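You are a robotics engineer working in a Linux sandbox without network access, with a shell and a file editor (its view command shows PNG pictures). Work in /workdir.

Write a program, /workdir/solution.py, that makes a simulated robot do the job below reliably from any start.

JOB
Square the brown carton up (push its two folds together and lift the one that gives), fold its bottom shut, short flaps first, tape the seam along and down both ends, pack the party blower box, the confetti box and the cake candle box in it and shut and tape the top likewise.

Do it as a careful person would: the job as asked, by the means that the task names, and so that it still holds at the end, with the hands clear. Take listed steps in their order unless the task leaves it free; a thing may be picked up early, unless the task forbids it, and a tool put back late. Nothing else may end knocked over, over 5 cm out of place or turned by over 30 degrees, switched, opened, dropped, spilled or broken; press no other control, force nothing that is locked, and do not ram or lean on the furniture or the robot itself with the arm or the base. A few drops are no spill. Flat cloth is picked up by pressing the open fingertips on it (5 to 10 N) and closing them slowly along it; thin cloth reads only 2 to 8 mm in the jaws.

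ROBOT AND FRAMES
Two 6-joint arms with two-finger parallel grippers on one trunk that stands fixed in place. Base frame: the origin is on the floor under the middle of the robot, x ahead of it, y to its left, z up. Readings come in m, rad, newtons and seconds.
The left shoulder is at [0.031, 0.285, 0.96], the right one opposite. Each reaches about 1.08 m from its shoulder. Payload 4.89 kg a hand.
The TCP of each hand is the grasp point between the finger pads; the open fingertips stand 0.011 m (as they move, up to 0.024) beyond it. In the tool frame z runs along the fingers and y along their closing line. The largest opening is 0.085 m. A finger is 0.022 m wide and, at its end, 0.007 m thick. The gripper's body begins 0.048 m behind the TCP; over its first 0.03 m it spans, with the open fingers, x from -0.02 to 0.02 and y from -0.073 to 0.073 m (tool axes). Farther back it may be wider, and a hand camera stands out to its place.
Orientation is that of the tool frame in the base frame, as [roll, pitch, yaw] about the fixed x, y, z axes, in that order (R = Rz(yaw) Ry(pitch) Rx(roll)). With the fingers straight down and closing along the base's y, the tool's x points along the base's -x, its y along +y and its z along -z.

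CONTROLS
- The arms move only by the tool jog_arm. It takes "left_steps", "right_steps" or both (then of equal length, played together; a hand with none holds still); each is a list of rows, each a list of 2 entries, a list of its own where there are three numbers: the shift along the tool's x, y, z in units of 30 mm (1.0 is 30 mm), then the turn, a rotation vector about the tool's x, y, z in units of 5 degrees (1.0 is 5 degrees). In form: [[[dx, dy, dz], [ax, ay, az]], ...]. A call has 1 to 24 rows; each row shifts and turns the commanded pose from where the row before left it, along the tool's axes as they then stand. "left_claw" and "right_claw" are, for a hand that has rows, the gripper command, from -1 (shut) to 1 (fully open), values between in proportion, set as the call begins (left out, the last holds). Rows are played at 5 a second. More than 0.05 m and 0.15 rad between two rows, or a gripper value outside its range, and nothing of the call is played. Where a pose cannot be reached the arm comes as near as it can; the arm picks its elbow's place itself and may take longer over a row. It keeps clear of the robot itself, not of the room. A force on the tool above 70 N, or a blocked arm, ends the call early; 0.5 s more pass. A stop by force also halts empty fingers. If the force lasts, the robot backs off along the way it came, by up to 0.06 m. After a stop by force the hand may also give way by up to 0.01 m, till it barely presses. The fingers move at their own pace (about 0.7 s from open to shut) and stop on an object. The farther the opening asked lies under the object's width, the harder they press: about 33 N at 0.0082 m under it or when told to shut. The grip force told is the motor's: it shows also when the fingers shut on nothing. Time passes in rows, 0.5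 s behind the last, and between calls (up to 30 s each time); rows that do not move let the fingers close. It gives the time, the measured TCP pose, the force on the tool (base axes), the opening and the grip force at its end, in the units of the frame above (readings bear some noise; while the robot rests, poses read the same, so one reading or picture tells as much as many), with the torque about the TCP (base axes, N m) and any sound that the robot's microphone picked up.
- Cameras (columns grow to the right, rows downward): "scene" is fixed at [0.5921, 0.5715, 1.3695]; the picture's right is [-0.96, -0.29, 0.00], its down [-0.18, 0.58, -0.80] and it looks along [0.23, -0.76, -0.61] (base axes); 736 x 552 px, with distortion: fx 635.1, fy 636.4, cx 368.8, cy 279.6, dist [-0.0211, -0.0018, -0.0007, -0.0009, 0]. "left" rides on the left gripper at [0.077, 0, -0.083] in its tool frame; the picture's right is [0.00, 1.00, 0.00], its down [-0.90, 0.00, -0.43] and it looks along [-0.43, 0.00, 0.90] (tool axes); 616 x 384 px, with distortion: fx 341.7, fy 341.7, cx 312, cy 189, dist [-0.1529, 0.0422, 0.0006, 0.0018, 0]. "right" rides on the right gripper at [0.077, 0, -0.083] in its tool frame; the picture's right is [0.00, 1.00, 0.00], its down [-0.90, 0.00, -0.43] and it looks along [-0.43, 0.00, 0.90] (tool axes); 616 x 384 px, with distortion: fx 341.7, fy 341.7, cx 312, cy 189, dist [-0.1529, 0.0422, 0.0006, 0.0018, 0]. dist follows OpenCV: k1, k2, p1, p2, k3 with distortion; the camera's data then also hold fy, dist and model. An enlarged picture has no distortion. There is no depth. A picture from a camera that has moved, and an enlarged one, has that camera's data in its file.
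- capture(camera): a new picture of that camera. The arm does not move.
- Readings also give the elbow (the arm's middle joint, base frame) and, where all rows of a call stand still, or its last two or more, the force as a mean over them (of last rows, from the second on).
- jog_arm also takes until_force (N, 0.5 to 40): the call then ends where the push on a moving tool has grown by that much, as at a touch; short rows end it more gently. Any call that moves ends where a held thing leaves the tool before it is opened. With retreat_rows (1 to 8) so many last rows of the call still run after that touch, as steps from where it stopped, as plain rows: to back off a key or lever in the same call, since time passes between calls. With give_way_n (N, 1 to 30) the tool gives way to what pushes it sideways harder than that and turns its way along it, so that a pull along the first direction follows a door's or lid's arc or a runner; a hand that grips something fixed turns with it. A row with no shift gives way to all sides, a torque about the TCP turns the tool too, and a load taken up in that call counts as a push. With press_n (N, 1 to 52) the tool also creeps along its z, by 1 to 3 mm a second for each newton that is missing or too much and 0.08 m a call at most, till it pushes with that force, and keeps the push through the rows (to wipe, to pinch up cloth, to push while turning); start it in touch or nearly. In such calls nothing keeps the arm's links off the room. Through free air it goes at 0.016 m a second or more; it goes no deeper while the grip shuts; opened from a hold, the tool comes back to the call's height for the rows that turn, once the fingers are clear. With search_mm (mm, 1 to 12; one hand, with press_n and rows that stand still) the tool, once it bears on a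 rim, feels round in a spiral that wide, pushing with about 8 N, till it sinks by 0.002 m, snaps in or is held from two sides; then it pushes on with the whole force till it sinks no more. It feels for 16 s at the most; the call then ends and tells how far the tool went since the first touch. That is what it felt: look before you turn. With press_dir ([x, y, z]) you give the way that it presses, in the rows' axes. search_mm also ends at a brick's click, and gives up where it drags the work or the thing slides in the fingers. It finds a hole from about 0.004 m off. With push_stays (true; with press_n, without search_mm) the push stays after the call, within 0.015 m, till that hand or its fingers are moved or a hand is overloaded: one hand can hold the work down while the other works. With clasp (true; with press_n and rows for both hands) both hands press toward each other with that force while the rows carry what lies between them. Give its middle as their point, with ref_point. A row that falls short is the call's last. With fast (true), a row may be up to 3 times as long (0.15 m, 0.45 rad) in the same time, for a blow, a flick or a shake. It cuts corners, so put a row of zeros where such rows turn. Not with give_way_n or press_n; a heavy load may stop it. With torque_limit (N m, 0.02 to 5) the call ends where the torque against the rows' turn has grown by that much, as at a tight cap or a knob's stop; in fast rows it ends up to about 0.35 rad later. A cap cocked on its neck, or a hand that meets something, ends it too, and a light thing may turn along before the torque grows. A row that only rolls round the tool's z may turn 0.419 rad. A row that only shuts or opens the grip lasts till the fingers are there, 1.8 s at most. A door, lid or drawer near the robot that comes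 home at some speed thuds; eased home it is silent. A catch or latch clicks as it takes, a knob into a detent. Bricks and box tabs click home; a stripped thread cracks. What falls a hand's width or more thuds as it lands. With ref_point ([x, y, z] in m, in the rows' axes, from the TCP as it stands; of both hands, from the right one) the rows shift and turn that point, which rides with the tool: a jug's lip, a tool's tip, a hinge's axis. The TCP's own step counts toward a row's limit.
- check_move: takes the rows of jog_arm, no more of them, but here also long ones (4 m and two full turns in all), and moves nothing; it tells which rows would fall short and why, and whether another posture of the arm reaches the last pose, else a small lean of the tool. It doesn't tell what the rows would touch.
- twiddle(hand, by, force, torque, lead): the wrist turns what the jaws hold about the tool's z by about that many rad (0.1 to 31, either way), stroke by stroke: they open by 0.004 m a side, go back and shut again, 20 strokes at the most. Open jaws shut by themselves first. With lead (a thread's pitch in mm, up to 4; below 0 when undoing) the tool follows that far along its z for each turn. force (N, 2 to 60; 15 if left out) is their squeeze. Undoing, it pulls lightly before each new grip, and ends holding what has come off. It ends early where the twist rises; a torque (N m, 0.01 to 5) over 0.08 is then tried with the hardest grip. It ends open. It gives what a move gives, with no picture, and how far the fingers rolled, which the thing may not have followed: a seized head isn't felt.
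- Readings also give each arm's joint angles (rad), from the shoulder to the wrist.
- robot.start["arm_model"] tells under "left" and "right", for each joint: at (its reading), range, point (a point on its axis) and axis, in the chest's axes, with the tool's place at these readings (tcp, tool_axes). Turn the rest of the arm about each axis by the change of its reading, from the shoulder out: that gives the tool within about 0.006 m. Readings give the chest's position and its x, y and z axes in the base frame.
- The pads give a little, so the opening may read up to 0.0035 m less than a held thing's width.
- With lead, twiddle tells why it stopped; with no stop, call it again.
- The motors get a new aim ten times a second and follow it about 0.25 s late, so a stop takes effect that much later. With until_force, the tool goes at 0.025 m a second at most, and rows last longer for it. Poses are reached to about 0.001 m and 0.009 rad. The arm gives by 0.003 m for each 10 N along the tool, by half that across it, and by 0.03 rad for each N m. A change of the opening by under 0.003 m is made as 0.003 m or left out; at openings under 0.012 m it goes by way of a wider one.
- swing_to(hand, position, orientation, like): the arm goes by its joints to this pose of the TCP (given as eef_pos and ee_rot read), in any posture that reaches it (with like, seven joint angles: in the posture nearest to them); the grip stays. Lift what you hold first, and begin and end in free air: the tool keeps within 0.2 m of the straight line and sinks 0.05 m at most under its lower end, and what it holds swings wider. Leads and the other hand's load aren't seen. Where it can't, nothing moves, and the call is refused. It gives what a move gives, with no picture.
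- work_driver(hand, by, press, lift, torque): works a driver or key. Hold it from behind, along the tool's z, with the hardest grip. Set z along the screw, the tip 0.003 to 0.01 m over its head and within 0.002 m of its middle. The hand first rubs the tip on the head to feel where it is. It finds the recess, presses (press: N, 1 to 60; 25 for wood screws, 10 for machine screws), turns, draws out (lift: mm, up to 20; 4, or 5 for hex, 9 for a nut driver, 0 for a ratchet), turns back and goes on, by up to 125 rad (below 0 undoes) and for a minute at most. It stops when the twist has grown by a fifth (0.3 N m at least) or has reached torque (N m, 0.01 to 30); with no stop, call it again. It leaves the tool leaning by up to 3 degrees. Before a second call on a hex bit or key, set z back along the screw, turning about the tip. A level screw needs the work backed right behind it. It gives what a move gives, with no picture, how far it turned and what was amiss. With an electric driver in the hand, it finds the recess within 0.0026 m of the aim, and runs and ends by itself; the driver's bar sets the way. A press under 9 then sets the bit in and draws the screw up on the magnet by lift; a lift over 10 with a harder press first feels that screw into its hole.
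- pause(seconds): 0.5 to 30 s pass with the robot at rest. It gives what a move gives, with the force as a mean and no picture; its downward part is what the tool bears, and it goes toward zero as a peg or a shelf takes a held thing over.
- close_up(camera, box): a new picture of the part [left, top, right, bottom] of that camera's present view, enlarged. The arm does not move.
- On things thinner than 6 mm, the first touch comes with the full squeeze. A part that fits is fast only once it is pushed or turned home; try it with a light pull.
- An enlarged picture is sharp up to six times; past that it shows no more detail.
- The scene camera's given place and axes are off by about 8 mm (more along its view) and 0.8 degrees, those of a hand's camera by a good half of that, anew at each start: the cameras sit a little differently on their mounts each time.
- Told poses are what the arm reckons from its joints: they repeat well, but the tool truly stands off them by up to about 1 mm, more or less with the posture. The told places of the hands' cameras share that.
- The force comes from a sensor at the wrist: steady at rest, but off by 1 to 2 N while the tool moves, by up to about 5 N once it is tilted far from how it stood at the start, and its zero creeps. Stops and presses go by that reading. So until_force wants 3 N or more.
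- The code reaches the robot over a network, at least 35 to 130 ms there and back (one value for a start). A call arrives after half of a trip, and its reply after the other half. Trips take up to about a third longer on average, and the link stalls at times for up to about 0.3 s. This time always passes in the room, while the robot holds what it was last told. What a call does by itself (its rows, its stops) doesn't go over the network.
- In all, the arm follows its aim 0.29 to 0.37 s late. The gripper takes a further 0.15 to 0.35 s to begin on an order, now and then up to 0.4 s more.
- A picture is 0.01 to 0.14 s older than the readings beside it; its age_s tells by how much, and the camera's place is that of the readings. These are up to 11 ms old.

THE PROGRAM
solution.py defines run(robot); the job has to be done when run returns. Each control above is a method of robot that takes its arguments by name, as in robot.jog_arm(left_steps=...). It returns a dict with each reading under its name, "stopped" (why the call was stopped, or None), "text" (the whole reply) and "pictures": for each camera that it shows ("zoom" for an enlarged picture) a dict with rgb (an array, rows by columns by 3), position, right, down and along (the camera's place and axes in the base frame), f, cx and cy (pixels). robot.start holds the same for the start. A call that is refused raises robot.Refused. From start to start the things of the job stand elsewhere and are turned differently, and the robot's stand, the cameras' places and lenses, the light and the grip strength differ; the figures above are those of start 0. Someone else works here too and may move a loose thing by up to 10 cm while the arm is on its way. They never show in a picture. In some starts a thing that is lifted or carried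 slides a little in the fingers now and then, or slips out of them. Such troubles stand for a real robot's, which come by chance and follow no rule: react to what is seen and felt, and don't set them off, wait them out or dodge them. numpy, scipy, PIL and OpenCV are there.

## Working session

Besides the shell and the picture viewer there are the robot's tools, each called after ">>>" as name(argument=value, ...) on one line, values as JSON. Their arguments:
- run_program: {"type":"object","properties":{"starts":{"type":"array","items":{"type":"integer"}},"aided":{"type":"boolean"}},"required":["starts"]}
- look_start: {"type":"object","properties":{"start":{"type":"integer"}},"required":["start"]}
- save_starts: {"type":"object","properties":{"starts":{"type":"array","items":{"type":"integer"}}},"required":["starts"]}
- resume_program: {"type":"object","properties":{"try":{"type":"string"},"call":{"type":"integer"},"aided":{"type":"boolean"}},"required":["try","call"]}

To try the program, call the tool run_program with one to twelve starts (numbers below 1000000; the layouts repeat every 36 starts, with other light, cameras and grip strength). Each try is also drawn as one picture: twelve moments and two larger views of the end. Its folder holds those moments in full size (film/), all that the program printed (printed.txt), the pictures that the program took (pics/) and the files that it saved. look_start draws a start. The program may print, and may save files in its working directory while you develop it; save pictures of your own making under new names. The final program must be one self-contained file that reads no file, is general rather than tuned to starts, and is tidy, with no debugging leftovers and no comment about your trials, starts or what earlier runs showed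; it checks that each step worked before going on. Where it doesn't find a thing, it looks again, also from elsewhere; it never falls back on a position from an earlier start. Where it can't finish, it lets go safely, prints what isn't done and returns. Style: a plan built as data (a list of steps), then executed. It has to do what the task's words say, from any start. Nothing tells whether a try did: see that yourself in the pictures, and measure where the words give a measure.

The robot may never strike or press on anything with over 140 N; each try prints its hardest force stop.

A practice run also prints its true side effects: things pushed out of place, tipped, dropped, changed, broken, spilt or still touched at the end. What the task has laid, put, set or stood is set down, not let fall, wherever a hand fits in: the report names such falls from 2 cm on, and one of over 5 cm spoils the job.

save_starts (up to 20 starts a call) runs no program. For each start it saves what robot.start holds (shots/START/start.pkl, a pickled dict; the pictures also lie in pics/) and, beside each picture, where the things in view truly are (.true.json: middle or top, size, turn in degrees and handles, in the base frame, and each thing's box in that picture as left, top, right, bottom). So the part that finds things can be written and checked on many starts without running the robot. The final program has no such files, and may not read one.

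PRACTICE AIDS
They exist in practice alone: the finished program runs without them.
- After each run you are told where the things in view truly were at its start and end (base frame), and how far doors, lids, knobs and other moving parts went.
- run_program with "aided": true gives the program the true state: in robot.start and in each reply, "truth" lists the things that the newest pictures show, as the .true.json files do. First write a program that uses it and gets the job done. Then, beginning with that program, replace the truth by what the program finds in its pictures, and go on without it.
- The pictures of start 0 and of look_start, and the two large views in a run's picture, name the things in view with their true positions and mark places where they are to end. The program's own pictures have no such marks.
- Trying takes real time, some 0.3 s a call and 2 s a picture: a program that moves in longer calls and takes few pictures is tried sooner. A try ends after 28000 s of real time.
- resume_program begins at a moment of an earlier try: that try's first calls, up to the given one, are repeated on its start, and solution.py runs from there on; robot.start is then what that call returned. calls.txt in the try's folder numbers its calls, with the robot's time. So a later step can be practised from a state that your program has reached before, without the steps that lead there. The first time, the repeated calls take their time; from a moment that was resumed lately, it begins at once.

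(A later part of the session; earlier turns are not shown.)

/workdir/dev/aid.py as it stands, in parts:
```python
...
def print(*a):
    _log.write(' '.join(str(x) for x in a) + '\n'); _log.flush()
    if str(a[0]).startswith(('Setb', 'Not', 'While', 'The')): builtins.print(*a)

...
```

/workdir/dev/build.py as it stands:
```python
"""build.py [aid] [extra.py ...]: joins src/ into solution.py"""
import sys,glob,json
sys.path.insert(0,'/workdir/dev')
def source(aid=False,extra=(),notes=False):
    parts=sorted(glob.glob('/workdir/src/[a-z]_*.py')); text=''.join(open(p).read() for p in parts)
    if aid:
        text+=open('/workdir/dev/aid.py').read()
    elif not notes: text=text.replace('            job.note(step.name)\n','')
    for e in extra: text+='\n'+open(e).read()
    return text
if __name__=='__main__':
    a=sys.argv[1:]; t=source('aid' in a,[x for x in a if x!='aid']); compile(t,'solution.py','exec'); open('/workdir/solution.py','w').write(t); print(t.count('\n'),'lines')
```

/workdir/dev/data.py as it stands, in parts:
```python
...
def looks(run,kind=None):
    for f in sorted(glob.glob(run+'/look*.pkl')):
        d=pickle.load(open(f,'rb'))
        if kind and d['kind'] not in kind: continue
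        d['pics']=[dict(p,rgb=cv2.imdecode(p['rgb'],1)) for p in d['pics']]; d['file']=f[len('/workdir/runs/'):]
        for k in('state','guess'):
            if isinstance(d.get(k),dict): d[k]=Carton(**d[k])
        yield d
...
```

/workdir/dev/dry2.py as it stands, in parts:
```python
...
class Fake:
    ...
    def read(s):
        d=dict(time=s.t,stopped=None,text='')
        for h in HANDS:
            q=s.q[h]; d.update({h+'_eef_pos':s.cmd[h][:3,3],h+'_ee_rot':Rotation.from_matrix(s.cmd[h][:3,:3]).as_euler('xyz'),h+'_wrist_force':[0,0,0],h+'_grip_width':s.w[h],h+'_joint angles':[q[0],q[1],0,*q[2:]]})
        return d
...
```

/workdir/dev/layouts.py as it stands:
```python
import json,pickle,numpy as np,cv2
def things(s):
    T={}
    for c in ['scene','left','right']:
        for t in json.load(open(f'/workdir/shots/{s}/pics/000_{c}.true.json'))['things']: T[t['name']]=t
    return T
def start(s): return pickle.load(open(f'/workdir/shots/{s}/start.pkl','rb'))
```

```bash
cd /workdir; ls runs | tail -8; cat dev/aid.py; cat dev/resume.py; cat dev/data.py; cat dev/dry2.py
```

```text
050_start229
050_start65
050_start71
050_start95
051_start132
051_start229
051_start65
051_start95


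# ================================================================ dev only: logging against the truth
import builtins, pickle, time
np.set_printoptions(precision=1, suppress=True, linewidth=200)
_log = open('log.txt', 'w')
def print(*a):
    _log.write(' '.join(str(x) for x in a) + '\n'); _log.flush()
    if str(a[0]).startswith(('Setb', 'Not', 'While', 'The')): builtins.print(*a)

def true_carton(T, guess):
    """Carton state from the truth's walls and hinges."""
    end = 'top' if guess.sealed else 'bottom'
    names = ('back', 'left', 'front', 'right') if guess.sealed else ('front', 'left', 'back', 'right')
    corner = guess.corner
    for w in ('left', 'right', 'back'):
        t = T.get('brown carton %s wall' % w)
        if t:
            corner = 180 - t['now'] if (w == 'back') != guess.sealed else t['now']; break
    flaps = tuple(T.get('brown carton %s %s flap' % (n, end), {}).get('now', g) for n, g in zip(names, guess.flaps))
    c = replace(guess, corner=corner, flaps=flaps)
    mids = [(-c.half_depth, c.skew), (0, LONG / 2), (c.half_depth, -c.skew), (0, -LONG / 2)]
    A, B = [], []
    for k, n in enumerate(names):
        t = T.get('brown carton' if n == 'front' else 'brown carton %s wall' % n)
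        if t: A.append((*mids[k], 0)); B.append(t['centre'])
        for e in ('top', 'bottom'):
            t = T.get('brown carton %s %s flap' % (n, e))
            if t: A.append((*mids[k], (0.051 - 0.004 * (k % 2)) * (1 if e == end else -1))); B.append(t['pivot'])
    if len(A) < 3: return None
    r = least_squares(lambda p: (apply(replace(c, x=p[0], y=p[1], heading=p[2]).body, A) - B).ravel(), [c.x, c.y, c.heading])
    e = r.fun.reshape(-1, 3)
    if np.abs(e).max() > 0.005: print('  !! truth residual max', np.abs(e).max(0), 'mean', e.mean(0), 'tilt', T.get('brown carton', {}).get('tilt'))
    return replace(c, x=r.x[0], y=r.x[1], heading=r.x[2])

def show(c): return '(%.4f %.4f) h%.1f c%.0f f%s' % (c.x, c.y, c.heading, c.corner, ' '.join('%.0f' % f for f in c.flaps))
def true_gun(t): return flat_pose(*t['centre'][:2], t['yaw'], TABLE + GUN_HEIGHT) @ shift(0.1415, -0.05)
def true_pose(t): return flat_pose(*t['centre'][:2], t['yaw'], t['centre'][2])

RESUME = None
class Counted:
    def __init__(s, robot):
        s.robot = robot; s.Refused = robot.Refused; s.start = robot.start; s.calls = 0; s.pics = []; s.T = {}
        if RESUME: s.calls = RESUME['calls']; s.start = dict(s.pause(seconds=0.5), pictures={})
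    def __getattr__(s, name):
        def call(**k):
            s.calls += 1
            r = getattr(s.robot, name)(**k)
            if name == 'jog_arm' and (r['stopped'] and 'as much as' not in r['stopped'] and '(left hand): the held' not in r['stopped'] or 'short' in r['text']): print('   !! call', s.calls, r['stopped'], '|', *[l for l in r['text'].split('\n') if 'short' in l][:1])
            if name == 'check_move' and 'short' in r['text']: print('   check', s.calls, r['text'][:100])
            if name == 'capture':
                s.T.update({t['name']: t for t in r.get('truth', [])}); p = r['pictures'][k['camera']]
                s.pics.append(dict(p, camera=k['camera'], rgb=cv2.imencode('.png', p['rgb'])[1]))
            return r
        return call
def perr(a, t, per=180):
    if t is None: return 'no truth'
    d = inverse(true_gun(t) if 'gun' in t['name'] else true_pose(t)) @ a
    return np.r_[1000 * d[:3, 3], wrap(heading_of(d), per)], 'tilt %s up %.1f' % (t['tilt'], a[2, 2]) if t['tilt'] or a[2, 2] < 0.9 else ''
def plain(v): return vars(v) if isinstance(v, Carton) else [plain(x) for x in v] if isinstance(v, list) else v
def logged(kind):
    def deco(f):
        def g(s, *a, **k):
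            R = s.robot; R.pics = []; R.T = {}; before = {n: plain(copy(v)) for n, v in vars(s.world).items()}; mounts = {h: tuple(m) for h, m in s.mounts.items()}
            try: return f(s, *a, **k)
            finally:
                s.n += 1
                pickle.dump(dict(kind=kind, step=s.step, args=[plain(x) for x in a], pics=R.pics, truth=dict(R.T), before=before, mounts=mounts, gauge=s.gauge, after={n: plain(v) for n, v in vars(s.world).items()}, arms={k: v for k, v in s.arms.reading.items() if k.startswith(HANDS)}), open('look%02d.pkl' % s.n, 'wb'))
        return g
    return deco
class Job(Job):
    def __init__(s, robot):
        super().__init__(Counted(robot)); s.n = 0; s.step = ''
        if RESUME:
            import base64
            d = pickle.loads(base64.b64decode(RESUME['state'])); w = d['world']; w['carton'] = Carton(**w['carton']); w['other_states'] = [Carton(**c) for c in w.get('other_states', [])]
            vars(s.world).update(w); s.n = d['job']['n']; s.mounts = {h: Mount(*m) for h, m in d['job'].get('mounts', s.mounts).items()}
            s.world.packed = d['job'].get('packed', s.world.packed); del PLAN[:[p.name for p in PLAN].index(RESUME['step'])]; s.skip = RESUME.get('skip', True)
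    def note(s, text):
        s.step = text
        pickle.dump(dict(calls=s.robot.calls, step=text, world={n: plain(v) for n, v in vars(s.world).items()}, job=dict(n=s.n, mounts={h: tuple(m) for h, m in s.mounts.items()})), open('state%03d.pkl' % s.robot.calls, 'wb'))
        print('#', text, 't=%.0f call %d' % (s.arms.reading['time'], s.robot.calls))
    def note_carton(s, views, states, starts=()):
        global _shares; _shares = []
        ok = super().note_carton(views, states, starts); c = s.world.carton; t = c and true_carton(s.robot.T, c)
        print('  carton', c and show(c), 'L' * bool(c and c.lying), 'shares', ' '.join('%.2f' % x for x in _shares), 'moved', c and np.round(1000 * apply(inverse(states[0].frame), c.frame[:3, 3])[:2]), *(['err', np.r_[1000 * apply(inverse(t.frame), c.frame[:3, 3])[:2], c.heading - t.heading, c.corner - t.corner, np.subtract(c.flaps, t.flaps)].round()] if t else []))
        return ok
    @logged('survey')
    def survey(s):
        if getattr(s, 'skip', False): s.skip = False; return
        super().survey(); w = s.world; T = s.robot.T
        print('  survey edge %.3f' % w.edge, 'gun', *perr(w.gun, T.get('red tape gun'), 360), *[x for n, b in w.boxes.items() for x in (n[:5], *perr(b, T.get(n)))])
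    @logged('carton')
    def see_carton(s, *a, **k): return super().see_carton(*a, **k)
    @logged('gun')
    def see_gun(s): super().see_gun(); print('  gun', *perr(s.world.gun, s.robot.T.get('red tape gun'), 360), 'match %.2f' % _fit.match)
    @logged('box')
    def see_box(s, hand, name):
        super().see_box(hand, name); b = inverse(s.world.carton.frame) @ s.world.boxes[name]
        print('  box', hand, name, *perr(s.world.boxes[name], s.robot.T.get(name)), 'match %.2f' % _fit.match, *(['in carton', np.r_[1000 * b[:2, 3], wrap(heading_of(b), 180)]] if s.world.in_carton(s.world.boxes[name]) else []))
    @logged('gauge')
    def gauge_gun(s): super().gauge_gun(); print('  gauge front %.1f' % (1000 * (s.gauge[-1] - HANDLE_FRONT)))
    @logged('held')
    def gun_in_hand(s): return super().gun_in_hand()
def spy(name, after):
    f = globals()[name]
    def g(*a, **k): r = f(*a, **k); after(r, *a); return r
    globals()[name] = g
_shares = []
spy('find_carton', lambda r, *a: _shares.append(r[2]))
spy('find_resting', lambda r, v, name, *a: (globals().update(_fit=r), r.match < 0.3 and print('   low match', name, '%.2f' % r.match)))
spy('box_slide', lambda r, *a: print('   slide %.1f' % (1000 * r)))
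spy('tape_gaps', lambda r, *a: r and print('   gaps', r))
spy('slid_gun', lambda r, *a: print('   gun slid', 1000 * (GUN_GRIP @ r[0])[:3, 3], '%.1f deg miss %.2f' % (turn_between(np.eye(4), GUN_GRIP @ r[0])[1], 1000 * r[1])))
_take = Arms.take
def _t(s, hand, *a):
    _take(s, hand, *a); print('   take', a[-1], s.opening(hand), s.reading[hand + '_gripper_force'], s.force(hand))
Arms.take = _t
"""resume.py RUN START CALL [extra]: builds a solution.py that goes on from that checkpoint"""
import sys,glob,pickle,base64
sys.path.insert(0,'/workdir/dev')
from build import source
d='/workdir/runs/%03d_start%s'%(int(sys.argv[1]),sys.argv[2]); raw=open(d+'/state%03d.pkl'%int(sys.argv[3]),'rb').read(); st=pickle.loads(raw)
t=source(True,sys.argv[4:])+'\nRESUME=%r\n'%dict(calls=st['calls'],step=st['step'],state=base64.b64encode(raw).decode())
compile(t,'s','exec'); open('/workdir/solution.py','w').write(t); print(d.split('/')[-1],st['calls'],st['step'])
"""loading of saved looks"""
import sys,glob,pickle,os,json,time
sys.path.insert(0,'/workdir/dev')
from build import source
exec(compile(source(),'solution','exec'))
A=open('/workdir/dev/aid.py').read(); exec(A[A.index('def true_carton'):A.index('RESUME = None')])
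np.set_printoptions(precision=3,suppress=True,linewidth=200)
def looks(run,kind=None):
    for f in sorted(glob.glob(run+'/look*.pkl')):
        d=pickle.load(open(f,'rb'))
        if kind and d['kind'] not in kind: continue
        d['pics']=[dict(p,rgb=cv2.imdecode(p['rgb'],1)) for p in d['pics']]; d['file']=f[len('/workdir/runs/'):]
        for k in('state','guess'):
            if isinstance(d.get(k),dict): d[k]=Carton(**d[k])
        yield d
RUNS=sorted(glob.glob('/workdir/runs/050_*')+['/workdir/runs/049_start15','/workdir/runs/049_start9','/workdir/runs/044_start4','/workdir/runs/044_start34','/workdir/runs/044_start29','/workdir/runs/044_start7'])
def save(path,ims,cols,w=400):
    ims=[cv2.resize(i,(w,int(w*i.shape[0]/i.shape[1])),interpolation=cv2.INTER_AREA) for i in ims]; ims+=[ims[0]*0]*(-len(ims)%cols)
    cv2.imwrite(path,np.vstack([np.hstack(ims[i:i+cols]) for i in range(0,len(ims),cols)])[...,::-1])
"""dry2.py [starts]: runs the plan on a kinematic stand-in and reports clearances per step"""
import sys,json,pickle,os,time
sys.path.insert(0,'/workdir/dev')
from build import source
from layouts import things,start
exec(compile(source(notes=True),'solution','exec'))
A=open('/workdir/dev/aid.py').read(); exec(A[A.index('def show'):A.index('RESUME = None')])
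EDGE=json.load(open('/workdir/dev/edges.json'))
MORE=json.load(open('/workdir/dev/more.json')) if os.path.exists('/workdir/dev/more.json') else {}
class Fake:
    class Refused(Exception): pass
    def __init__(s,S):
        st=start(S); s.cmd={h:pose_of(st[h+'_eef_pos'],Rotation.from_euler('xyz',st[h+'_ee_rot']).as_matrix()) for h in HANDS}
        s.q={h:joints_for(h,s.cmd[h]) for h in HANDS}; s.w=dict(left=.085,right=.085); s.t=0; s.calls=0; s.pics=0; s.worst={}; s.tag=''; s.start=s.read()
    def read(s):
        d=dict(time=s.t,stopped=None,text='')
        for h in HANDS:
            q=s.q[h]; d.update({h+'_eef_pos':s.cmd[h][:3,3],h+'_ee_rot':Rotation.from_matrix(s.cmd[h][:3,:3]).as_euler('xyz'),h+'_wrist_force':[0,0,0],h+'_grip_width':s.w[h],h+'_joint angles':[q[0],q[1],0,*q[2:]]})
        return d
    def note(s,k,v):
        w=s.worst.setdefault(s.tag,{}); w[k]=min(w.get(k,9),v)
    def check(s,moved):
        X={}; W=s.job.world
        for h in HANDS:
            if h in moved:
                q=joints_for(h,s.cmd[h]); H=h[0]
                if q is None: s.note(H+'ik',-1); s.worst[s.tag][H+'ik@']=-s.calls; continue
                s.note(H+'jump',0.6-np.abs(q-s.q[h]).max()); s.q[h]=q; s.note(H+'elb',q[2])
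        for h in HANDS:
            C=np.vstack([gripper_balls(s.w[h]),s.job.arms.load[h]]); X[h]=B=arm_balls(h,s.q[h],C); H=h[0]
            if h not in moved: continue
            n=len(B)-len(s.job.arms.load[h]); fingers=np.zeros(len(B),bool); fingers[n-9:n-6]=fingers[n-3:]=True
            O=W.obstacles(); D=lambda b,m=slice(None):(distance_to(b,B[m,:3])-B[m,3]).min()
            s.note(H+'tab',D(O[0],~fingers)); s.note(H+'far',D(O[1])); s.note(H+'stand',D(O[2],slice(7,None)))
            s.note(H+'own',gap_of_balls(B[:17],B[26:]))
            for b in W.left_things(): s.note(H+'things',D(b,~fingers if 'pack' in s.tag else slice(None)))
            for b in W.right_things(): s.note(H+'gun',D(b,~fingers if 'tape' in s.tag else slice(None)))
        s.note('arms',gap_of_balls(X['left'],X['right']))
    def jog_arm(s,**k):
        rows={h:k[h+'_steps'] for h in HANDS if k.get(h+'_steps')}; s.calls+=1
        for h in rows:
            if k.get(h+'_claw') is not None: s.w[h]=0.0425*(k[h+'_claw']+1)
            if k.get(h+'_claw')==-1 and not np.abs(rows[h]).max()>1e-6: s.w[h]=0.023 if 'tape' in s.tag else 0.0035
            if 0.04<s.w[h]<0.049 and k.get(h+'_claw') is not None and 'pack' in s.tag: s.w[h]+=0.002
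        N=len(next(iter(rows.values())))
        for i in range(N):
            for h in rows:
                d,r=rows[h][i]; assert np.linalg.norm(d)*.03<=.05 and np.radians(np.linalg.norm(r)*5)<=.15
                s.cmd[h]=s.cmd[h]@shift(*np.array(d)*.03)@turn(*np.array(r)*5)
            s.t+=.2
            if i%2==0 or i==N-1: s.check(rows)
        s.t+=.7
        return s.read()
    def check_move(s,**k): s.checks=getattr(s,'checks',0)+1; return dict(text='')
    def capture(s,camera): s.pics+=1; return dict(pictures={camera:{}})
    LIM=dict(ik=0,jump=-0.5,elb=0.35,tab=0.008,stand=0.03,own=0.01,arms=0.025)
    def report(s):
        return ['%s: %s'%(t,', '.join(b)) for t,w in s.worst.items() for _ in [w.pop('arms') if 'tape' in t and w['arms']>0 else 0] for b in [['%s %.3f'%(k,v) for k,v in w.items() if v<s.LIM.get(k if k=='arms' else k[1:],0.006)]] if b]
def dry_push(s,newtons,within,give=0.0004,zero=None,**ways):
    s.follow(**{h:shift(*w*within*0.5)@s.aimed[h] for h,w in ways.items()})
Arms.push=dry_push
def layout(S):
    T=things(S); T.update(MORE.get(str(S),{})); return T
class V:
    def remounted(s,e): return s
def box_slide(*a): return 0
def tape_gaps(*a): return []
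class Job(Job):
    def __init__(s,robot): super().__init__(robot); robot.job=s
    def note(s,text): s.robot.tag=text
    def view(s,hand): s.robot.pics+=1; return V()
    def find_things(s,left,right):
        w=s.world; T=layout(s.robot.S); b=T['party blower box']
        if w.carton: return
        c=T.get('brown carton',dict(centre=[.85,-.2],yaw=-90)); f=flat_pose(*c['centre'][:2],c['yaw']+90)@shift(y=-SHORT/2)
        w.carton=Carton(f[0,3],f[1,3],heading_of(f)); w.edge=EDGE[str(s.robot.S)]
        w.gun=true_gun(T.get('red tape gun',dict(centre=[w.edge+.21,f[1,3]-.33],yaw=0)))
        w.board=true_pose(T.get('order board',dict(centre=[*b['centre'][:2],.745],yaw=b['yaw']+2))); w.boxes={n:true_pose(T[n]) for n in BOXES}
    def note_carton(s,views,states,starts=()): s.world.other_states=[]; return True
    def see_gun(s): s.look("right", apply(s.world.gun, (-0.185, 0.04, 0)), 180, 76, 0.38)
    def see_box(s,hand,name): s.view(hand)
    def gauge_gun(s): s.view('right')
    def gun_in_hand(s): s.view('right'); return inverse(GUN_GRIP)
_rake=rake_nearer
def rake_nearer(job,name):
    _rake(job,name); b=job.world.boxes[name]; d=(b[:3,3]-apply(MIRROR['left'],SHOULDER))*(1,1,0); job.world.boxes[name]=shift(*-unit(d)*min(0.09,np.linalg.norm(d)-0.885))@b
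def one(S):
    r=Fake(S); r.S=S; t=time.time(); out=[]
    globals()['print']=lambda *a:'is packed' in a[0] or out.append(' '.join(map(str,a))[:110])
    run(r); c=r.job.world.carton
    return '%2d t=%.0f chk %d calls %d pics %d cpu %.0f C(%.2f %.2f) '%(S,r.t,getattr(r,'checks',0),r.calls,r.pics,time.time()-t,c.x,c.y)+' | '.join(r.report()+out)
if __name__=='__main__':
    from multiprocessing import Pool
    for a in sys.argv[1:]:
        if '=' in a: exec(a)
    import builtins
    with Pool(2) as P:
        for l in P.imap(one,[int(a) for a in sys.argv[1:] if '=' not in a] or range(36)): builtins.print(l,flush=True)
```

```bash
cd /workdir; cut -c1-200 runs/051_start95/log.txt
```

```text
  carton (0.8284 -0.2892) h-8.1 c2 f-2 -0 2 -0 L shares 0.83 moved [ 28. -89.] err [-1. -0.  0.  0. -2. -0.  2. -0.]
  survey edge 0.628 gun [-6.3 -7.7  0.  -1.8]  party [ 3.6 -1.9  0.5 -0.8]  confe [ 2.9  0.1  0.  -1.4]  cake  [ 3.7 -3.2  0.   0.4] 
# lay the flat carton ready t=36 call 18
  carton (0.7829 -0.2686) h-0.3 c2 f-4 1 2 -1 L shares 0.86 moved [3. 1.] err [-1.  0. -0.  0. -4.  1.  2. -1.]
# square the carton up t=75 call 37
  carton (0.7824 -0.3278) h-0.7 c42 f-4 1 2 -3 L shares 0.83 moved [-0.  4.] err [-1.  0. -0.  0. -4.  1.  2. -3.]
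# stand it up, bottom on top t=123 call 58
   take the flap 0.0037 30.8 [-1.8  2.   1.9]
  carton (0.7308 -0.2181) h49.7 c53 f-0 1 2 -1  shares 0.82 0.24 moved [-12. -14.] err [-1. -0. -0.  1. -0.  1.  2. -1.]
# make it stay square t=155 call 70
   take the flap 0.0037 30.9 [-0.3  0.   0. ]
  carton (0.7280 -0.2147) h49.7 c85 f-2 0 1 0  shares 0.87 moved [1. 4.] err [-1. -0. -0. -0. -2. -0.  1.  0.]
# fold the bottom's short flaps t=199 call 87
  carton (0.7242 -0.2132) h48.9 c87 f-3 90 1 94  shares 0.83 moved [-1.  4.] err [-1.  1. -0. -0. -1.  5.  2.  1.]
# fold the bottom's long flaps t=234 call 99
  carton (0.7248 -0.2124) h48.2 c89 f49 93 43 93  shares 0.73 moved [ 1. -0.] err [-1.  0. -0. -0.  3.  5.  0. -0.]
# tape the bottom t=263 call 110
  carton (0.7261 -0.2132) h48.3 c89 f88 90 92 90  shares 0.88 moved [ 0. -1.] err [-1. -0. -0. -0. -3. -1.  1. -3.]
  gun n o   t r u t h match 0.79
   take the tape gun's handle 0.022 34.3 [ 0.2 -0.6  4.1]
  gauge front -2.3
   gun slid [-0.3  0.   2. ] -0.3 deg miss 0.21
# put the tape gun back after the bottom t=380 call 166
   gun slid [-0.3  0.   1.9] -0.7 deg miss 0.05
  gun [ 0.2 -0.7  0.  -0.4]  match 0.79
# check the bottom's tape t=411 call 177
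  carton (0.7274 -0.2195) h51.7 c89 f87 90 91 90  shares 0.79 0.74 moved [-4. -5.] err [-1.  1. -0. -0. -3. -2.  1. -3.]
# tip the carton on its side t=431 call 186
  carton (0.7402 -0.2216) h29.9 c92 f-2 -1 1 1 L shares 0.92 0.52 moved [-1. -2.] err [-1. -1. -0.  1. -3. -0.  0.  0.]
# stand it on its bottom t=473 call 203
   take the flap 0.0084 33.1 [-0.6  1.6 13.7]
  carton (0.7264 -0.2026) h49.8 c91 f3 -1 1 2  shares 0.86 0.60 moved [-3. -1.] err [-2. -0. -0. -0.  1. -0.  1.  1.]
# spread the long flaps t=506 call 215
  carton (0.7295 -0.1987) h47.3 c92 f-32 -2 -24 2  shares 0.68 moved [5. 0.] err [-1. -1.  0.  1. -0. -1.  3.  2.]
# pack the party blower box t=535 call 226
  box left party blower box [ 4.7 -2.1  0.5  0. ]  match 0.62
   take the party blower box 0.0493 9.7 [0.3 0.6 0.6]
Setback while trying to pack the party blower box: there is no place to set the party blower box down.
   slide 0.4
  carton (0.7291 -0.1982) h47.2 c92 f-30 -1 -27 2  shares 0.72 moved [0. 1.] err [-1. -0. -0.  0.  1. -0. -0.  1.]
  survey edge 0.628 gun [-3.2 -7.9  0.  -2.5]  party [ 2.8 -1.5  0.5  0. ]  confe [ 4.1  0.1  0.  -0.5]  cake  [ 2.2 -3.5  0.   0. ] 
# pack the party blower box t=602 call 260
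  box left party blower box [ 3.9 -1.7  0.5  0. ]  match 0.62
   take the party blower box 0.0496 8.6 [ 0.2 -0.2  1.4]
Setback while trying to pack the party blower box: there is no place to set the party blower box down.
   slide 0.8
  carton (0.7287 -0.1989) h47.2 c92 f-30 -2 -28 2  shares 0.77 moved [-1. -0.] err [-2. -1. -0.  0.  2. -1. -1.  1.]
  survey edge 0.628 gun [-2.2 -7.3  0.  -2.2]  party [ 2.5 -1.9  0.5 -1. ]  confe [ 3.9  0.2  0.  -0.3]  cake  [ 3.  -3.3  0.   0. ] 
# pack the party blower box t=672 call 294
  box left party blower box [ 4.3 -2.   0.5  0.1]  match 0.62
   take the party blower box 0.0493 8.4 [-0.7  0.1  0.8]
Setback while trying to pack the party blower box: there is no place to set the party blower box down.
   slide -0.0
  carton (0.7290 -0.1985) h47.1 c92 f-31 -1 -27 2  shares 0.74 moved [1. 0.] err [-2. -0. -0.  0.  1. -0.  0.  1.]
  survey edge 0.628 gun [-2.3 -6.4  0.  -2.1]  party [ 2.6 -2.6  0.5 -0.1]  confe [ 3.6  0.4  0.  -0.9]  cake  [ 3.7 -3.4  0.  -0.8] 
# pack the party blower box t=740 call 328
  box left party blower box [ 3.6 -2.1  0.5 -0.1]  match 0.63
   take the party blower box 0.0493 8.3 [-0.5  0.3  1.6]
Setback while trying to pack the party blower box: there is no place to set the party blower box down.
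   slide 0.9
  carton (0.7293 -0.1992) h47.2 c92 f-31 -2 -27 2  shares 0.78 moved [-0. -1.] err [-2. -1. -0.  1.  1. -1.  0.  2.]
  survey edge 0.628 gun [-1.  -6.   0.  -1.8]  party [ 3.1 -2.6  0.5 -0.4]  confe [ 3.5  0.8  0.  -0.9]  cake  [ 3.9 -3.2  0.   0. ] 
# pack the party blower box t=810 call 362
  box left party blower box [-3.5  1.9  0.5 -0.8]  match 0.62
   take the party blower box 0.0493 8.2 [-0.1  0.4  0.8]
Setback while trying to pack the party blower box: there is no place to set the party blower box down.
   slide -0.7
  carton (0.7287 -0.1985) h47.1 c92 f-30 -1 -27 2  shares 0.78 moved [0. 1.] err [-2. -0. -0.  0.  1. -0.  0.  1.]
  survey edge 0.628 gun [-2.3 -5.7  0.  -1.9]  party [ 3.4 -2.5  0.5 -0.6]  confe [3.6 0.8 0.  0.5]  cake  [ 3.1 -3.5  0.   0. ] 
# pack the party blower box t=886 call 398
  box left party blower box [ 3.4 -2.5  0.5  0.5]  match 0.62
   take the party blower box 0.0493 8.2 [-0.1  0.6  1.6]
Setback while trying to pack the party blower box: there is no place to set the party blower box down.
   slide 1.5
Not done: pack the party blower box; pack the confetti box; pack the cake candle box; fold the top's short flaps; fold the top's long flaps; tape the top; put the tape gun back after the top; check th
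```

```bash
cd /workdir; cut -c1-170 runs/051_start132/log.txt | sed -n '14,200p'
```

```text
  carton (0.7031 -0.2220) h52.0 c89 f-2 1 1 -0  shares 0.87 moved [0. 0.] err [ 1.  1.  0. -0. -2.  0.  1. -0.]
# fold the bottom's short flaps t=246 call 104
  carton (0.6975 -0.2189) h51.7 c89 f-1 90 1 93  shares 0.88 moved [-1.  6.] err [ 1.  1. -0. -0. -1.  4.  1. -0.]
# fold the bottom's long flaps t=282 call 116
  carton (0.6919 -0.2269) h51.9 c89 f49 87 41 93  shares 0.80 moved [-10.  -1.] err [-0.  1. -0. -0.  3. -1. -0. -1.]
# tape the bottom t=312 call 127
  carton (0.6931 -0.2271) h51.8 c89 f89 90 91 90  shares 0.91 moved [ 1. -1.] err [ 1.  1. -0. -0. -2. -0.  1. -4.]
  gun n o   t r u t h match 0.79
   take the tape gun's handle 0.0221 30.7 [-0.4 -1.   0.7]
  gauge front -3.7
   !! call 147 stopped in row 5 (right hand): the held thing left the tool; the commanded pose is now the measured one |
Setback while trying to tape the bottom: the tape gun's handle has slipped out of the fingers.
  carton (0.6984 -0.1618) h42.5 c88 f53 96 53 122  shares 0.62 0.81 moved [55. 36.] err [ 0.  2. -0. -1. -1.  8. -0. 29.]
  survey edge 0.578 gun [-1.9 -4.6  0.  -1.4]  party [-1.  -1.2  0.5 -0.2]  confe [-0.1 -1.5  0.   0. ]  cake  [-0.7 -1.6  0.  -0.6] 
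# tape the bottom t=402 call 169
  carton (0.6995 -0.1626) h42.7 c89 f89 90 91 90  shares 0.92 moved [ 0. -1.] err [ 1.  1. -0.  0. -1. -2.  0. -4.]
  gun [-0.4 -5.7  0.  -1.4]  match 0.78
   take the tape gun's handle 0.0224 30.0 [-0.7  0.7  0.4]
  gauge front -1.1
   gun slid [-0.9  0.  -0.2] -0.0 deg miss 0.13
# put the tape gun back after the bottom t=526 call 223
   gun slid [2.  0.  3.3] -1.7 deg miss 0.28
  gun [ 2.3 -0.4  0.  -0.1]  match 0.78
# check the bottom's tape t=557 call 234
  carton (0.7017 -0.1638) h44.2 c89 f87 90 91 89  shares 0.81 0.74 moved [ 1. -2.] err [ 1.  1. -0. -0. -3. -2.  0. -4.]
# tip the carton on its side t=577 call 243
  carton (0.7404 -0.1644) h30.1 c92 f-3 -1 1 1 L shares 0.95 0.50 moved [ 0. -1.] err [ 0.  1. -0.  0. -4. -0. -0.  0.]
# stand it on its bottom t=619 call 259
   take the flap 0.0087 29.1 [ 0.5  0.9 11.9]
  carton (0.7005 -0.2020) h50.1 c91 f3 -1 1 2  shares 0.86 0.63 moved [-1. -2.] err [-1. -0.  0. -0.  2. -0.  1.  2.]
# spread the long flaps t=652 call 271
  carton (0.6995 -0.2005) h47.4 c92 f-30 -2 -26 2  shares 0.80 moved [1. 2.] err [-1. -1. -0.  0.  0. -1.  2.  2.]
# pack the party blower box t=682 call 282
  box left party blower box [-1.  -3.   0.5 -0.2]  match 0.60
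   take the party blower box 0.0496 9.6 [-1.3  0.1  0.8]
   slide -1.5
  box right party blower box [-1.4 -0.4  0.5 -0.4]  match 0.63
   take the party blower box 0.0493 9.2 [ 0.1 -0.3  0.5]
   !! call 305 stopped in row 11 (right hand): the held thing left the tool; the commanded pose is now the measured one |
Setback while trying to pack the party blower box: the party blower box has slipped out of the fingers.
  carton (0.6992 -0.2007) h47.4 c92 f-28 -1 -29 2  shares 0.77 moved [-0.  0.] err [-1. -0. -0.  0.  3. -0. -0.  2.]
  survey edge 0.578 gun [-2.1 -6.1  0.  -2. ]  party [-1.6  1.1  0.5 -0.7] tilt 180 up 1.0 confe [-0.2 -1.2  0.  -0.5]  cake  [-1.5 -1.1  0.  -1.8] 
# pack the party blower box t=782 call 326
  box right party blower box [ 0.4  0.5  0.5 -0.4] tilt 180 up 1.0 match 1.00
   take the party blower box 0.0496 9.0 [ 0.4 -0.3  1. ]
   slide -1.5
  box right party blower box [ 0.3 -0.8  1.  -0. ] tilt 180 up 1.0 match 0.99 in carton [ 0.1  1.4 -0.4]
  carton (0.6994 -0.2010) h47.4 c92 f-30 -2 -28 2  shares 0.83 moved [-0. -0.] err [-1. -1. -0.  0.  1. -1.  1.  2.]
# pack the confetti box t=830 call 345
  box left confetti box [-0.9 -3.8  0.  -0.1]  match 0.63
   take the confetti box 0.0515 9.6 [ 0.   0.  -0.2]
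   slide -2.2
  box right confetti box [0.5 0.  0.  0.2]  match 0.63
   take the confetti box 0.0515 9.4 [ 0.  -0.7  0.8]
   slide -1.1
  box right confetti box [ 0.9  0.4  0.5 -1.1]  match 0.55 in carton [ 0.   0.  -1.5]
  carton (0.6994 -0.2007) h47.4 c92 f-30 -1 -27 2  shares 0.83 moved [0. 0.] err [-1. -1. -0.  0.  1. -1.  2.  1.]
# pack the cake candle box t=912 call 380
  box right cake candle box [-1.  -0.3  0.  -0.6]  match 0.60
Setback while trying to pack the cake candle box: a hand has met something on its way in.
  carton (0.6993 -0.2004) h47.4 c92 f-28 105 -29 2  shares 0.69 moved [0. 0.] err [ -1.  -0.  -0.   0.   3. 106.  -0.   1.]
  survey edge 0.578 gun [-2.5 -5.7  0.  -2. ]  cake  [-1.4 -1.3  0.   0. ] 
# pack the cake candle box t=964 call 405
  box right cake candle box [-0.2  0.3  0.   0. ]  match 0.60
   take the cake candle box 0.0445 7.8 [ 0.  -0.8  1.2]
   slide -0.8
  box right cake candle box [ 0.6  0.2  0.5 -0.4]  match 0.58 in carton [-0.7  0.7 -0.8]
  carton (0.6993 -0.2004) h47.4 c92 f-30 -1 -28 2  shares 0.83 moved [ 0. -0.] err [-1. -0. -0.  0.  1. -0.  1.  1.]
# fold the top's short flaps t=1006 call 423
  carton (0.6972 -0.1987) h47.8 c92 f-30 92 -27 92  shares 0.82 moved [-0.  3.] err [-1.  0. -0.  0.  1.  5.  2.  3.]
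# fold the top's long flaps t=1042 call 435
  carton (0.6958 -0.2014) h48.2 c92 f47 90 41 84  shares 0.85 moved [-3. -1.] err [-1.  0. -0.  0.  3.  2. -1. -5.]
# tape the top t=1074 call 446
  carton (0.6965 -0.2014) h48.3 c91 f92 90 90 90  shares 0.86 moved [ 0. -1.] err [-0.  0. -0. -0.  2. -0.  0.  0.]
  gun n o   t r u t h match 0.78
   take the tape gun's handle 0.0224 30.4 [ 0.1 -0.3  1.6]
  gauge front -3.5
   gun slid [ -1.4  -0.  -16.8] 3.9 deg miss 0.15
# put the tape gun back after the top t=1192 call 500
   gun slid [ -1.   -0.  -14.3] 3.2 deg miss 0.09
  gun [ 2.  -0.5  0.  -0.5]  match 0.79
# check the top's tape t=1222 call 511
  carton (0.7004 -0.1992) h49.1 c92 f92 90 89 90  shares 0.82 0.60 moved [ 4. -1.] err [-0.  1. -0.  0.  1. -0. -2.  0.]
# take the hands away t=1243 call 520
The carton is packed and taped.
```

```bash
cd /workdir; for s in 229 65; do echo == $s; grep -v '^  carton\|^#' runs/051_start$s/log.txt | cut -c1-150; done; ls runs/051_start95 | head -80 | tr '\n' ' '
```

```text
== 229
  survey edge 0.580 gun [1.3 5.1 0.  1.5]  party [-0.  -0.   0.5  1. ]  confe [ 0.5  2.5  0.  -0.8]  cake  [ 0.7 -1.9  0.  -0.1] 
   take the flap 0.0036 33.3 [ 2.2  0.2 -0.5]
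   take the flap 0.0036 33.3 [-0.2 -0.4 -0.4]
  gun n o   t r u t h match 0.81
   take the tape gun's handle 0.0225 37.3 [-0.7 -0.5 -1.3]
  gauge front -1.7
   gun slid [-0.7  0.  -0.8] 0.5 deg miss 0.15
   gun slid [1.9 0.  2.8] -1.8 deg miss 0.40
  gun [2.4 1.  0.  0.4]  match 0.81
   take the flap 0.0084 36.0 [ 2.   2.4 10.9]
  box left party blower box [-0.5  2.   0.5  0.3]  match 0.55
   take the party blower box 0.0495 11.9 [ 1.1 -1.   0.7]
   slide 0.0
  box right party blower box [ 1.5  0.   0.5 -0.1]  match 0.63
   take the party blower box 0.0492 14.0 [-0.3 -0.4 -0.7]
   slide -1.1
  box right party blower box [1.7 0.3 1.  0.3]  match 0.55 in carton [-0.7 -0.7  0. ]
  box right confetti box [-0.8  0.3  0.  -0.8]  match 0.64
   take the confetti box 0.0513 13.6 [-1.1  0.1 -0.4]
   slide -1.5
  box right confetti box [-1.4 -0.8  0.5 -0.1]  match 0.58 in carton [-1.1 -0.3 -0.4]
  box left cake candle box [-1.3  2.2  0.  -0.1]  match 0.61
   take the cake candle box 0.0441 9.6 [ 0.3 -0.5  1. ]
   slide 2.6
  box right cake candle box [ 1.4 -0.3  0.  -0.5]  match 0.64
   take the cake candle box 0.0441 10.4 [-0.8  0.2  0. ]
   slide -1.5
  box right cake candle box [1.1 0.6 0.5 0.1]  match 0.55 in carton [ 1.3 -1.5  0.7]
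  gun [ 2.2 -1.7  0.  -0.4]  match 0.81
   take the tape gun's handle 0.0219 37.6 [ 1.7 -1.1 -1.1]
  gauge front -2.7
   gun slid [-0.6  0.   1. ] 0.2 deg miss 0.14
   gun slid [2.6 0.  6.8] -1.9 deg miss 0.11
  gun [ 1.2 -1.7  0.  -0.4]  match 0.81
The carton is packed and taped.
== 65
  survey edge 0.675 gun [-4.  -3.9  0.  -1.5]  party [ 0.9 -2.7  0.5 -2.1]  confe [ 0.4 -2.4  0.   0.4]  cake  [ 1.9 -1.4  0.   1. ] 
   take the flap 0.0037 36.0 [1.2 0.6 4.4]
   take the flap 0.0037 36.6 [0.1 0.9 0.2]
   take the flap 0.0037 35.5 [ 0.1  1.1 -0.1]
  gun n o   t r u t h match 0.82
   take the tape gun's handle 0.0221 40.4 [ 0.1 -0.2  4. ]
  gauge front -2.1
   gun slid [ 0.   0.  -1.6] 0.7 deg miss 0.14
   gun slid [4.5 0.  4.1] -1.1 deg miss 0.21
  gun [ 0.1 -2.2  0.  -0.8]  match 0.83
   take the flap 0.0088 39.0 [ 1.  1. 17.]
  box right party blower box [-1.2 -1.4  0.5  0.1]  match 0.61
   take the party blower box 0.0496 14.8 [-1.9  0.5  3.7]
   slide 0.8
  box right party blower box [ 1.8  1.   1.  -0.8]  match 0.56 in carton [1.5 1.4 0.7]
  survey edge 0.675 gun [-1.8 -4.4  0.  -1.6]  confe [-1.4 -1.4  0.   0.4]  cake  [-0.9 -0.6  0.   1. ] 
  survey edge 0.675 gun [-0.7 -3.6  0.  -1.5]  confe [-0.9 -1.7  0.  -0.2]  cake  [-1.7 -1.1  0.   1. ] 
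  box right confetti box [-0.9 -1.7  0.   0.1]  match 0.63
   take the confetti box 0.0513 14.2 [-0.9  0.   0.4]
   slide 0.7
  box right confetti box [-0.9  1.   0.5  0.4]  match 0.60 in carton [-2.5 -0.3  0. ]
  box right cake candle box [ 0.5 -1.4  0.   0.2]  match 0.61
   take the cake candle box 0.0435 10.9 [0.6 1.  0.2]
   slide -1.7
  box right cake candle box [0.2 0.5 0.5 0.4]  match 0.59 in carton [2.1 0.6 0. ]
  gun n o   t r u t h match 0.83
   take the tape gun's handle 0.0224 40.1 [-4.9  1.2  6.9]
  gauge front -1.5
   gun slid [0.  0.  0.1] 0.0 deg miss 0.14
   gun slid [1.8 0.  4. ] -2.0 deg miss 0.57
  gun [2.  1.4 0.  0.5]  match 0.83
The carton is packed and taped.
calls.txt film film.png log.txt look01.pkl look02.pkl look03.pkl look04.pkl look05.pkl look06.pkl look07.pkl look08.pkl look09.pkl look10.pkl look11.pkl look12.pkl look13.pkl look14.pkl look15.pkl look16.pkl look17.pkl look18.pkl look19.pkl look20.pkl look21.pkl look22.pkl look23.pkl look24.pkl look25.pkl look26.pkl look27.pkl look28.pkl pics printed.txt solution.py state018.pkl state037.pkl state058.pkl state070.pkl state087.pkl state099.pkl state110.pkl state166.pkl state177.pkl state186.pkl state203.pkl state215.pkl state226.pkl state260.pkl state294.pkl state328.pkl state362.pkl state398.pkl 
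```

```bash
cd /workdir; export OMP_NUM_THREADS=1; sed -n '140,156p;378,392p' runs/051_start132/calls.txt | cut -c1-220; cat > /tmp/a.py <<'E'
exec(open('/workdir/dev/data.py').read())
for d in looks('/workdir/runs/051_start132',('survey','box')):
    T=d['truth']; print(d['file'],d['kind'],d['step'],[(n[:6],np.round(T[n]['centre'],3),T[n]['yaw']) for n in T if n in ('cake candle box','red tape gun')])
E
python3 /tmp/a.py
```

```text
140 337.1 s capture
141 342.7 s jog_arm
142 345.1 s jog_arm
143 346.4 s jog_arm
144 350.0 s jog_arm
145 352.5 s jog_arm
146 352.6 s capture
147 354.6 s jog_arm
148 355.8 s jog_arm
149 356.7 s jog_arm
150 360.4 s jog_arm
151 366.0 s jog_arm
152 368.6 s jog_arm
153 371.3 s jog_arm
154 371.4 s capture
155 374.8 s jog_arm
156 374.8 s capture
378 907.9 s capture
379 911.5 s jog_arm
380 911.6 s capture
381 917.7 s jog_arm
382 917.8 s capture
383 919.2 s jog_arm
384 922.1 s jog_arm
385 923.0 s jog_arm
386 924.2 s jog_arm
387 930.0 s jog_arm
388 931.5 s jog_arm
389 934.0 s jog_arm
390 934.1 s capture
391 937.5 s jog_arm
392 937.6 s capture
051_start132/look01.pkl survey  [('cake c', array([0.729, 0.083, 0.763]), -56.0), ('red ta', array([ 0.805, -0.551,  0.769]), 2.0)]
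051_start132/look12.pkl survey tape the bottom [('cake c', array([0.729, 0.083, 0.763]), -56.0), ('red ta', array([ 0.802, -0.551,  0.769]), 2.0)]
051_start132/look23.pkl box pack the party blower box [('cake c', array([0.729, 0.083, 0.763]), -56.0)]
051_start132/look24.pkl box pack the party blower box [('cake c', array([0.729, 0.083, 0.763]), -56.0)]
051_start132/look25.pkl survey pack the party blower box [('cake c', array([0.729, 0.083, 0.763]), -56.0), ('red ta', array([ 0.81 , -0.55 ,  0.769]), 2.0)]
051_start132/look26.pkl box pack the party blower box [('cake c', array([0.729, 0.083, 0.763]), -56.0)]
051_start132/look27.pkl box pack the party blower box [('cake c', array([0.729, 0.083, 0.763]), -56.0)]
051_start132/look29.pkl box pack the confetti box [('cake c', array([0.729, 0.083, 0.763]), -56.0)]
051_start132/look30.pkl box pack the confetti box [('cake c', array([0.729, 0.083, 0.763]), -56.0)]
051_start132/look31.pkl box pack the confetti box [('cake c', array([0.729, 0.083, 0.763]), -56.0)]
051_start132/look33.pkl box pack the cake candle box [('cake c', array([0.729, 0.083, 0.763]), -56.0)]
051_start132/look34.pkl survey pack the cake candle box [('cake c', array([0.762, 0.122, 0.763]), -54.0), ('red ta', array([ 0.81 , -0.55 ,  0.769]), 2.0)]
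051_start132/look35.pkl box pack the cake candle box [('cake c', array([0.762, 0.122, 0.763]), -54.0)]
051_start132/look36.pkl box pack the cake candle box [('cake c', array([ 0.698, -0.201,  0.823]), 47.0)]
```

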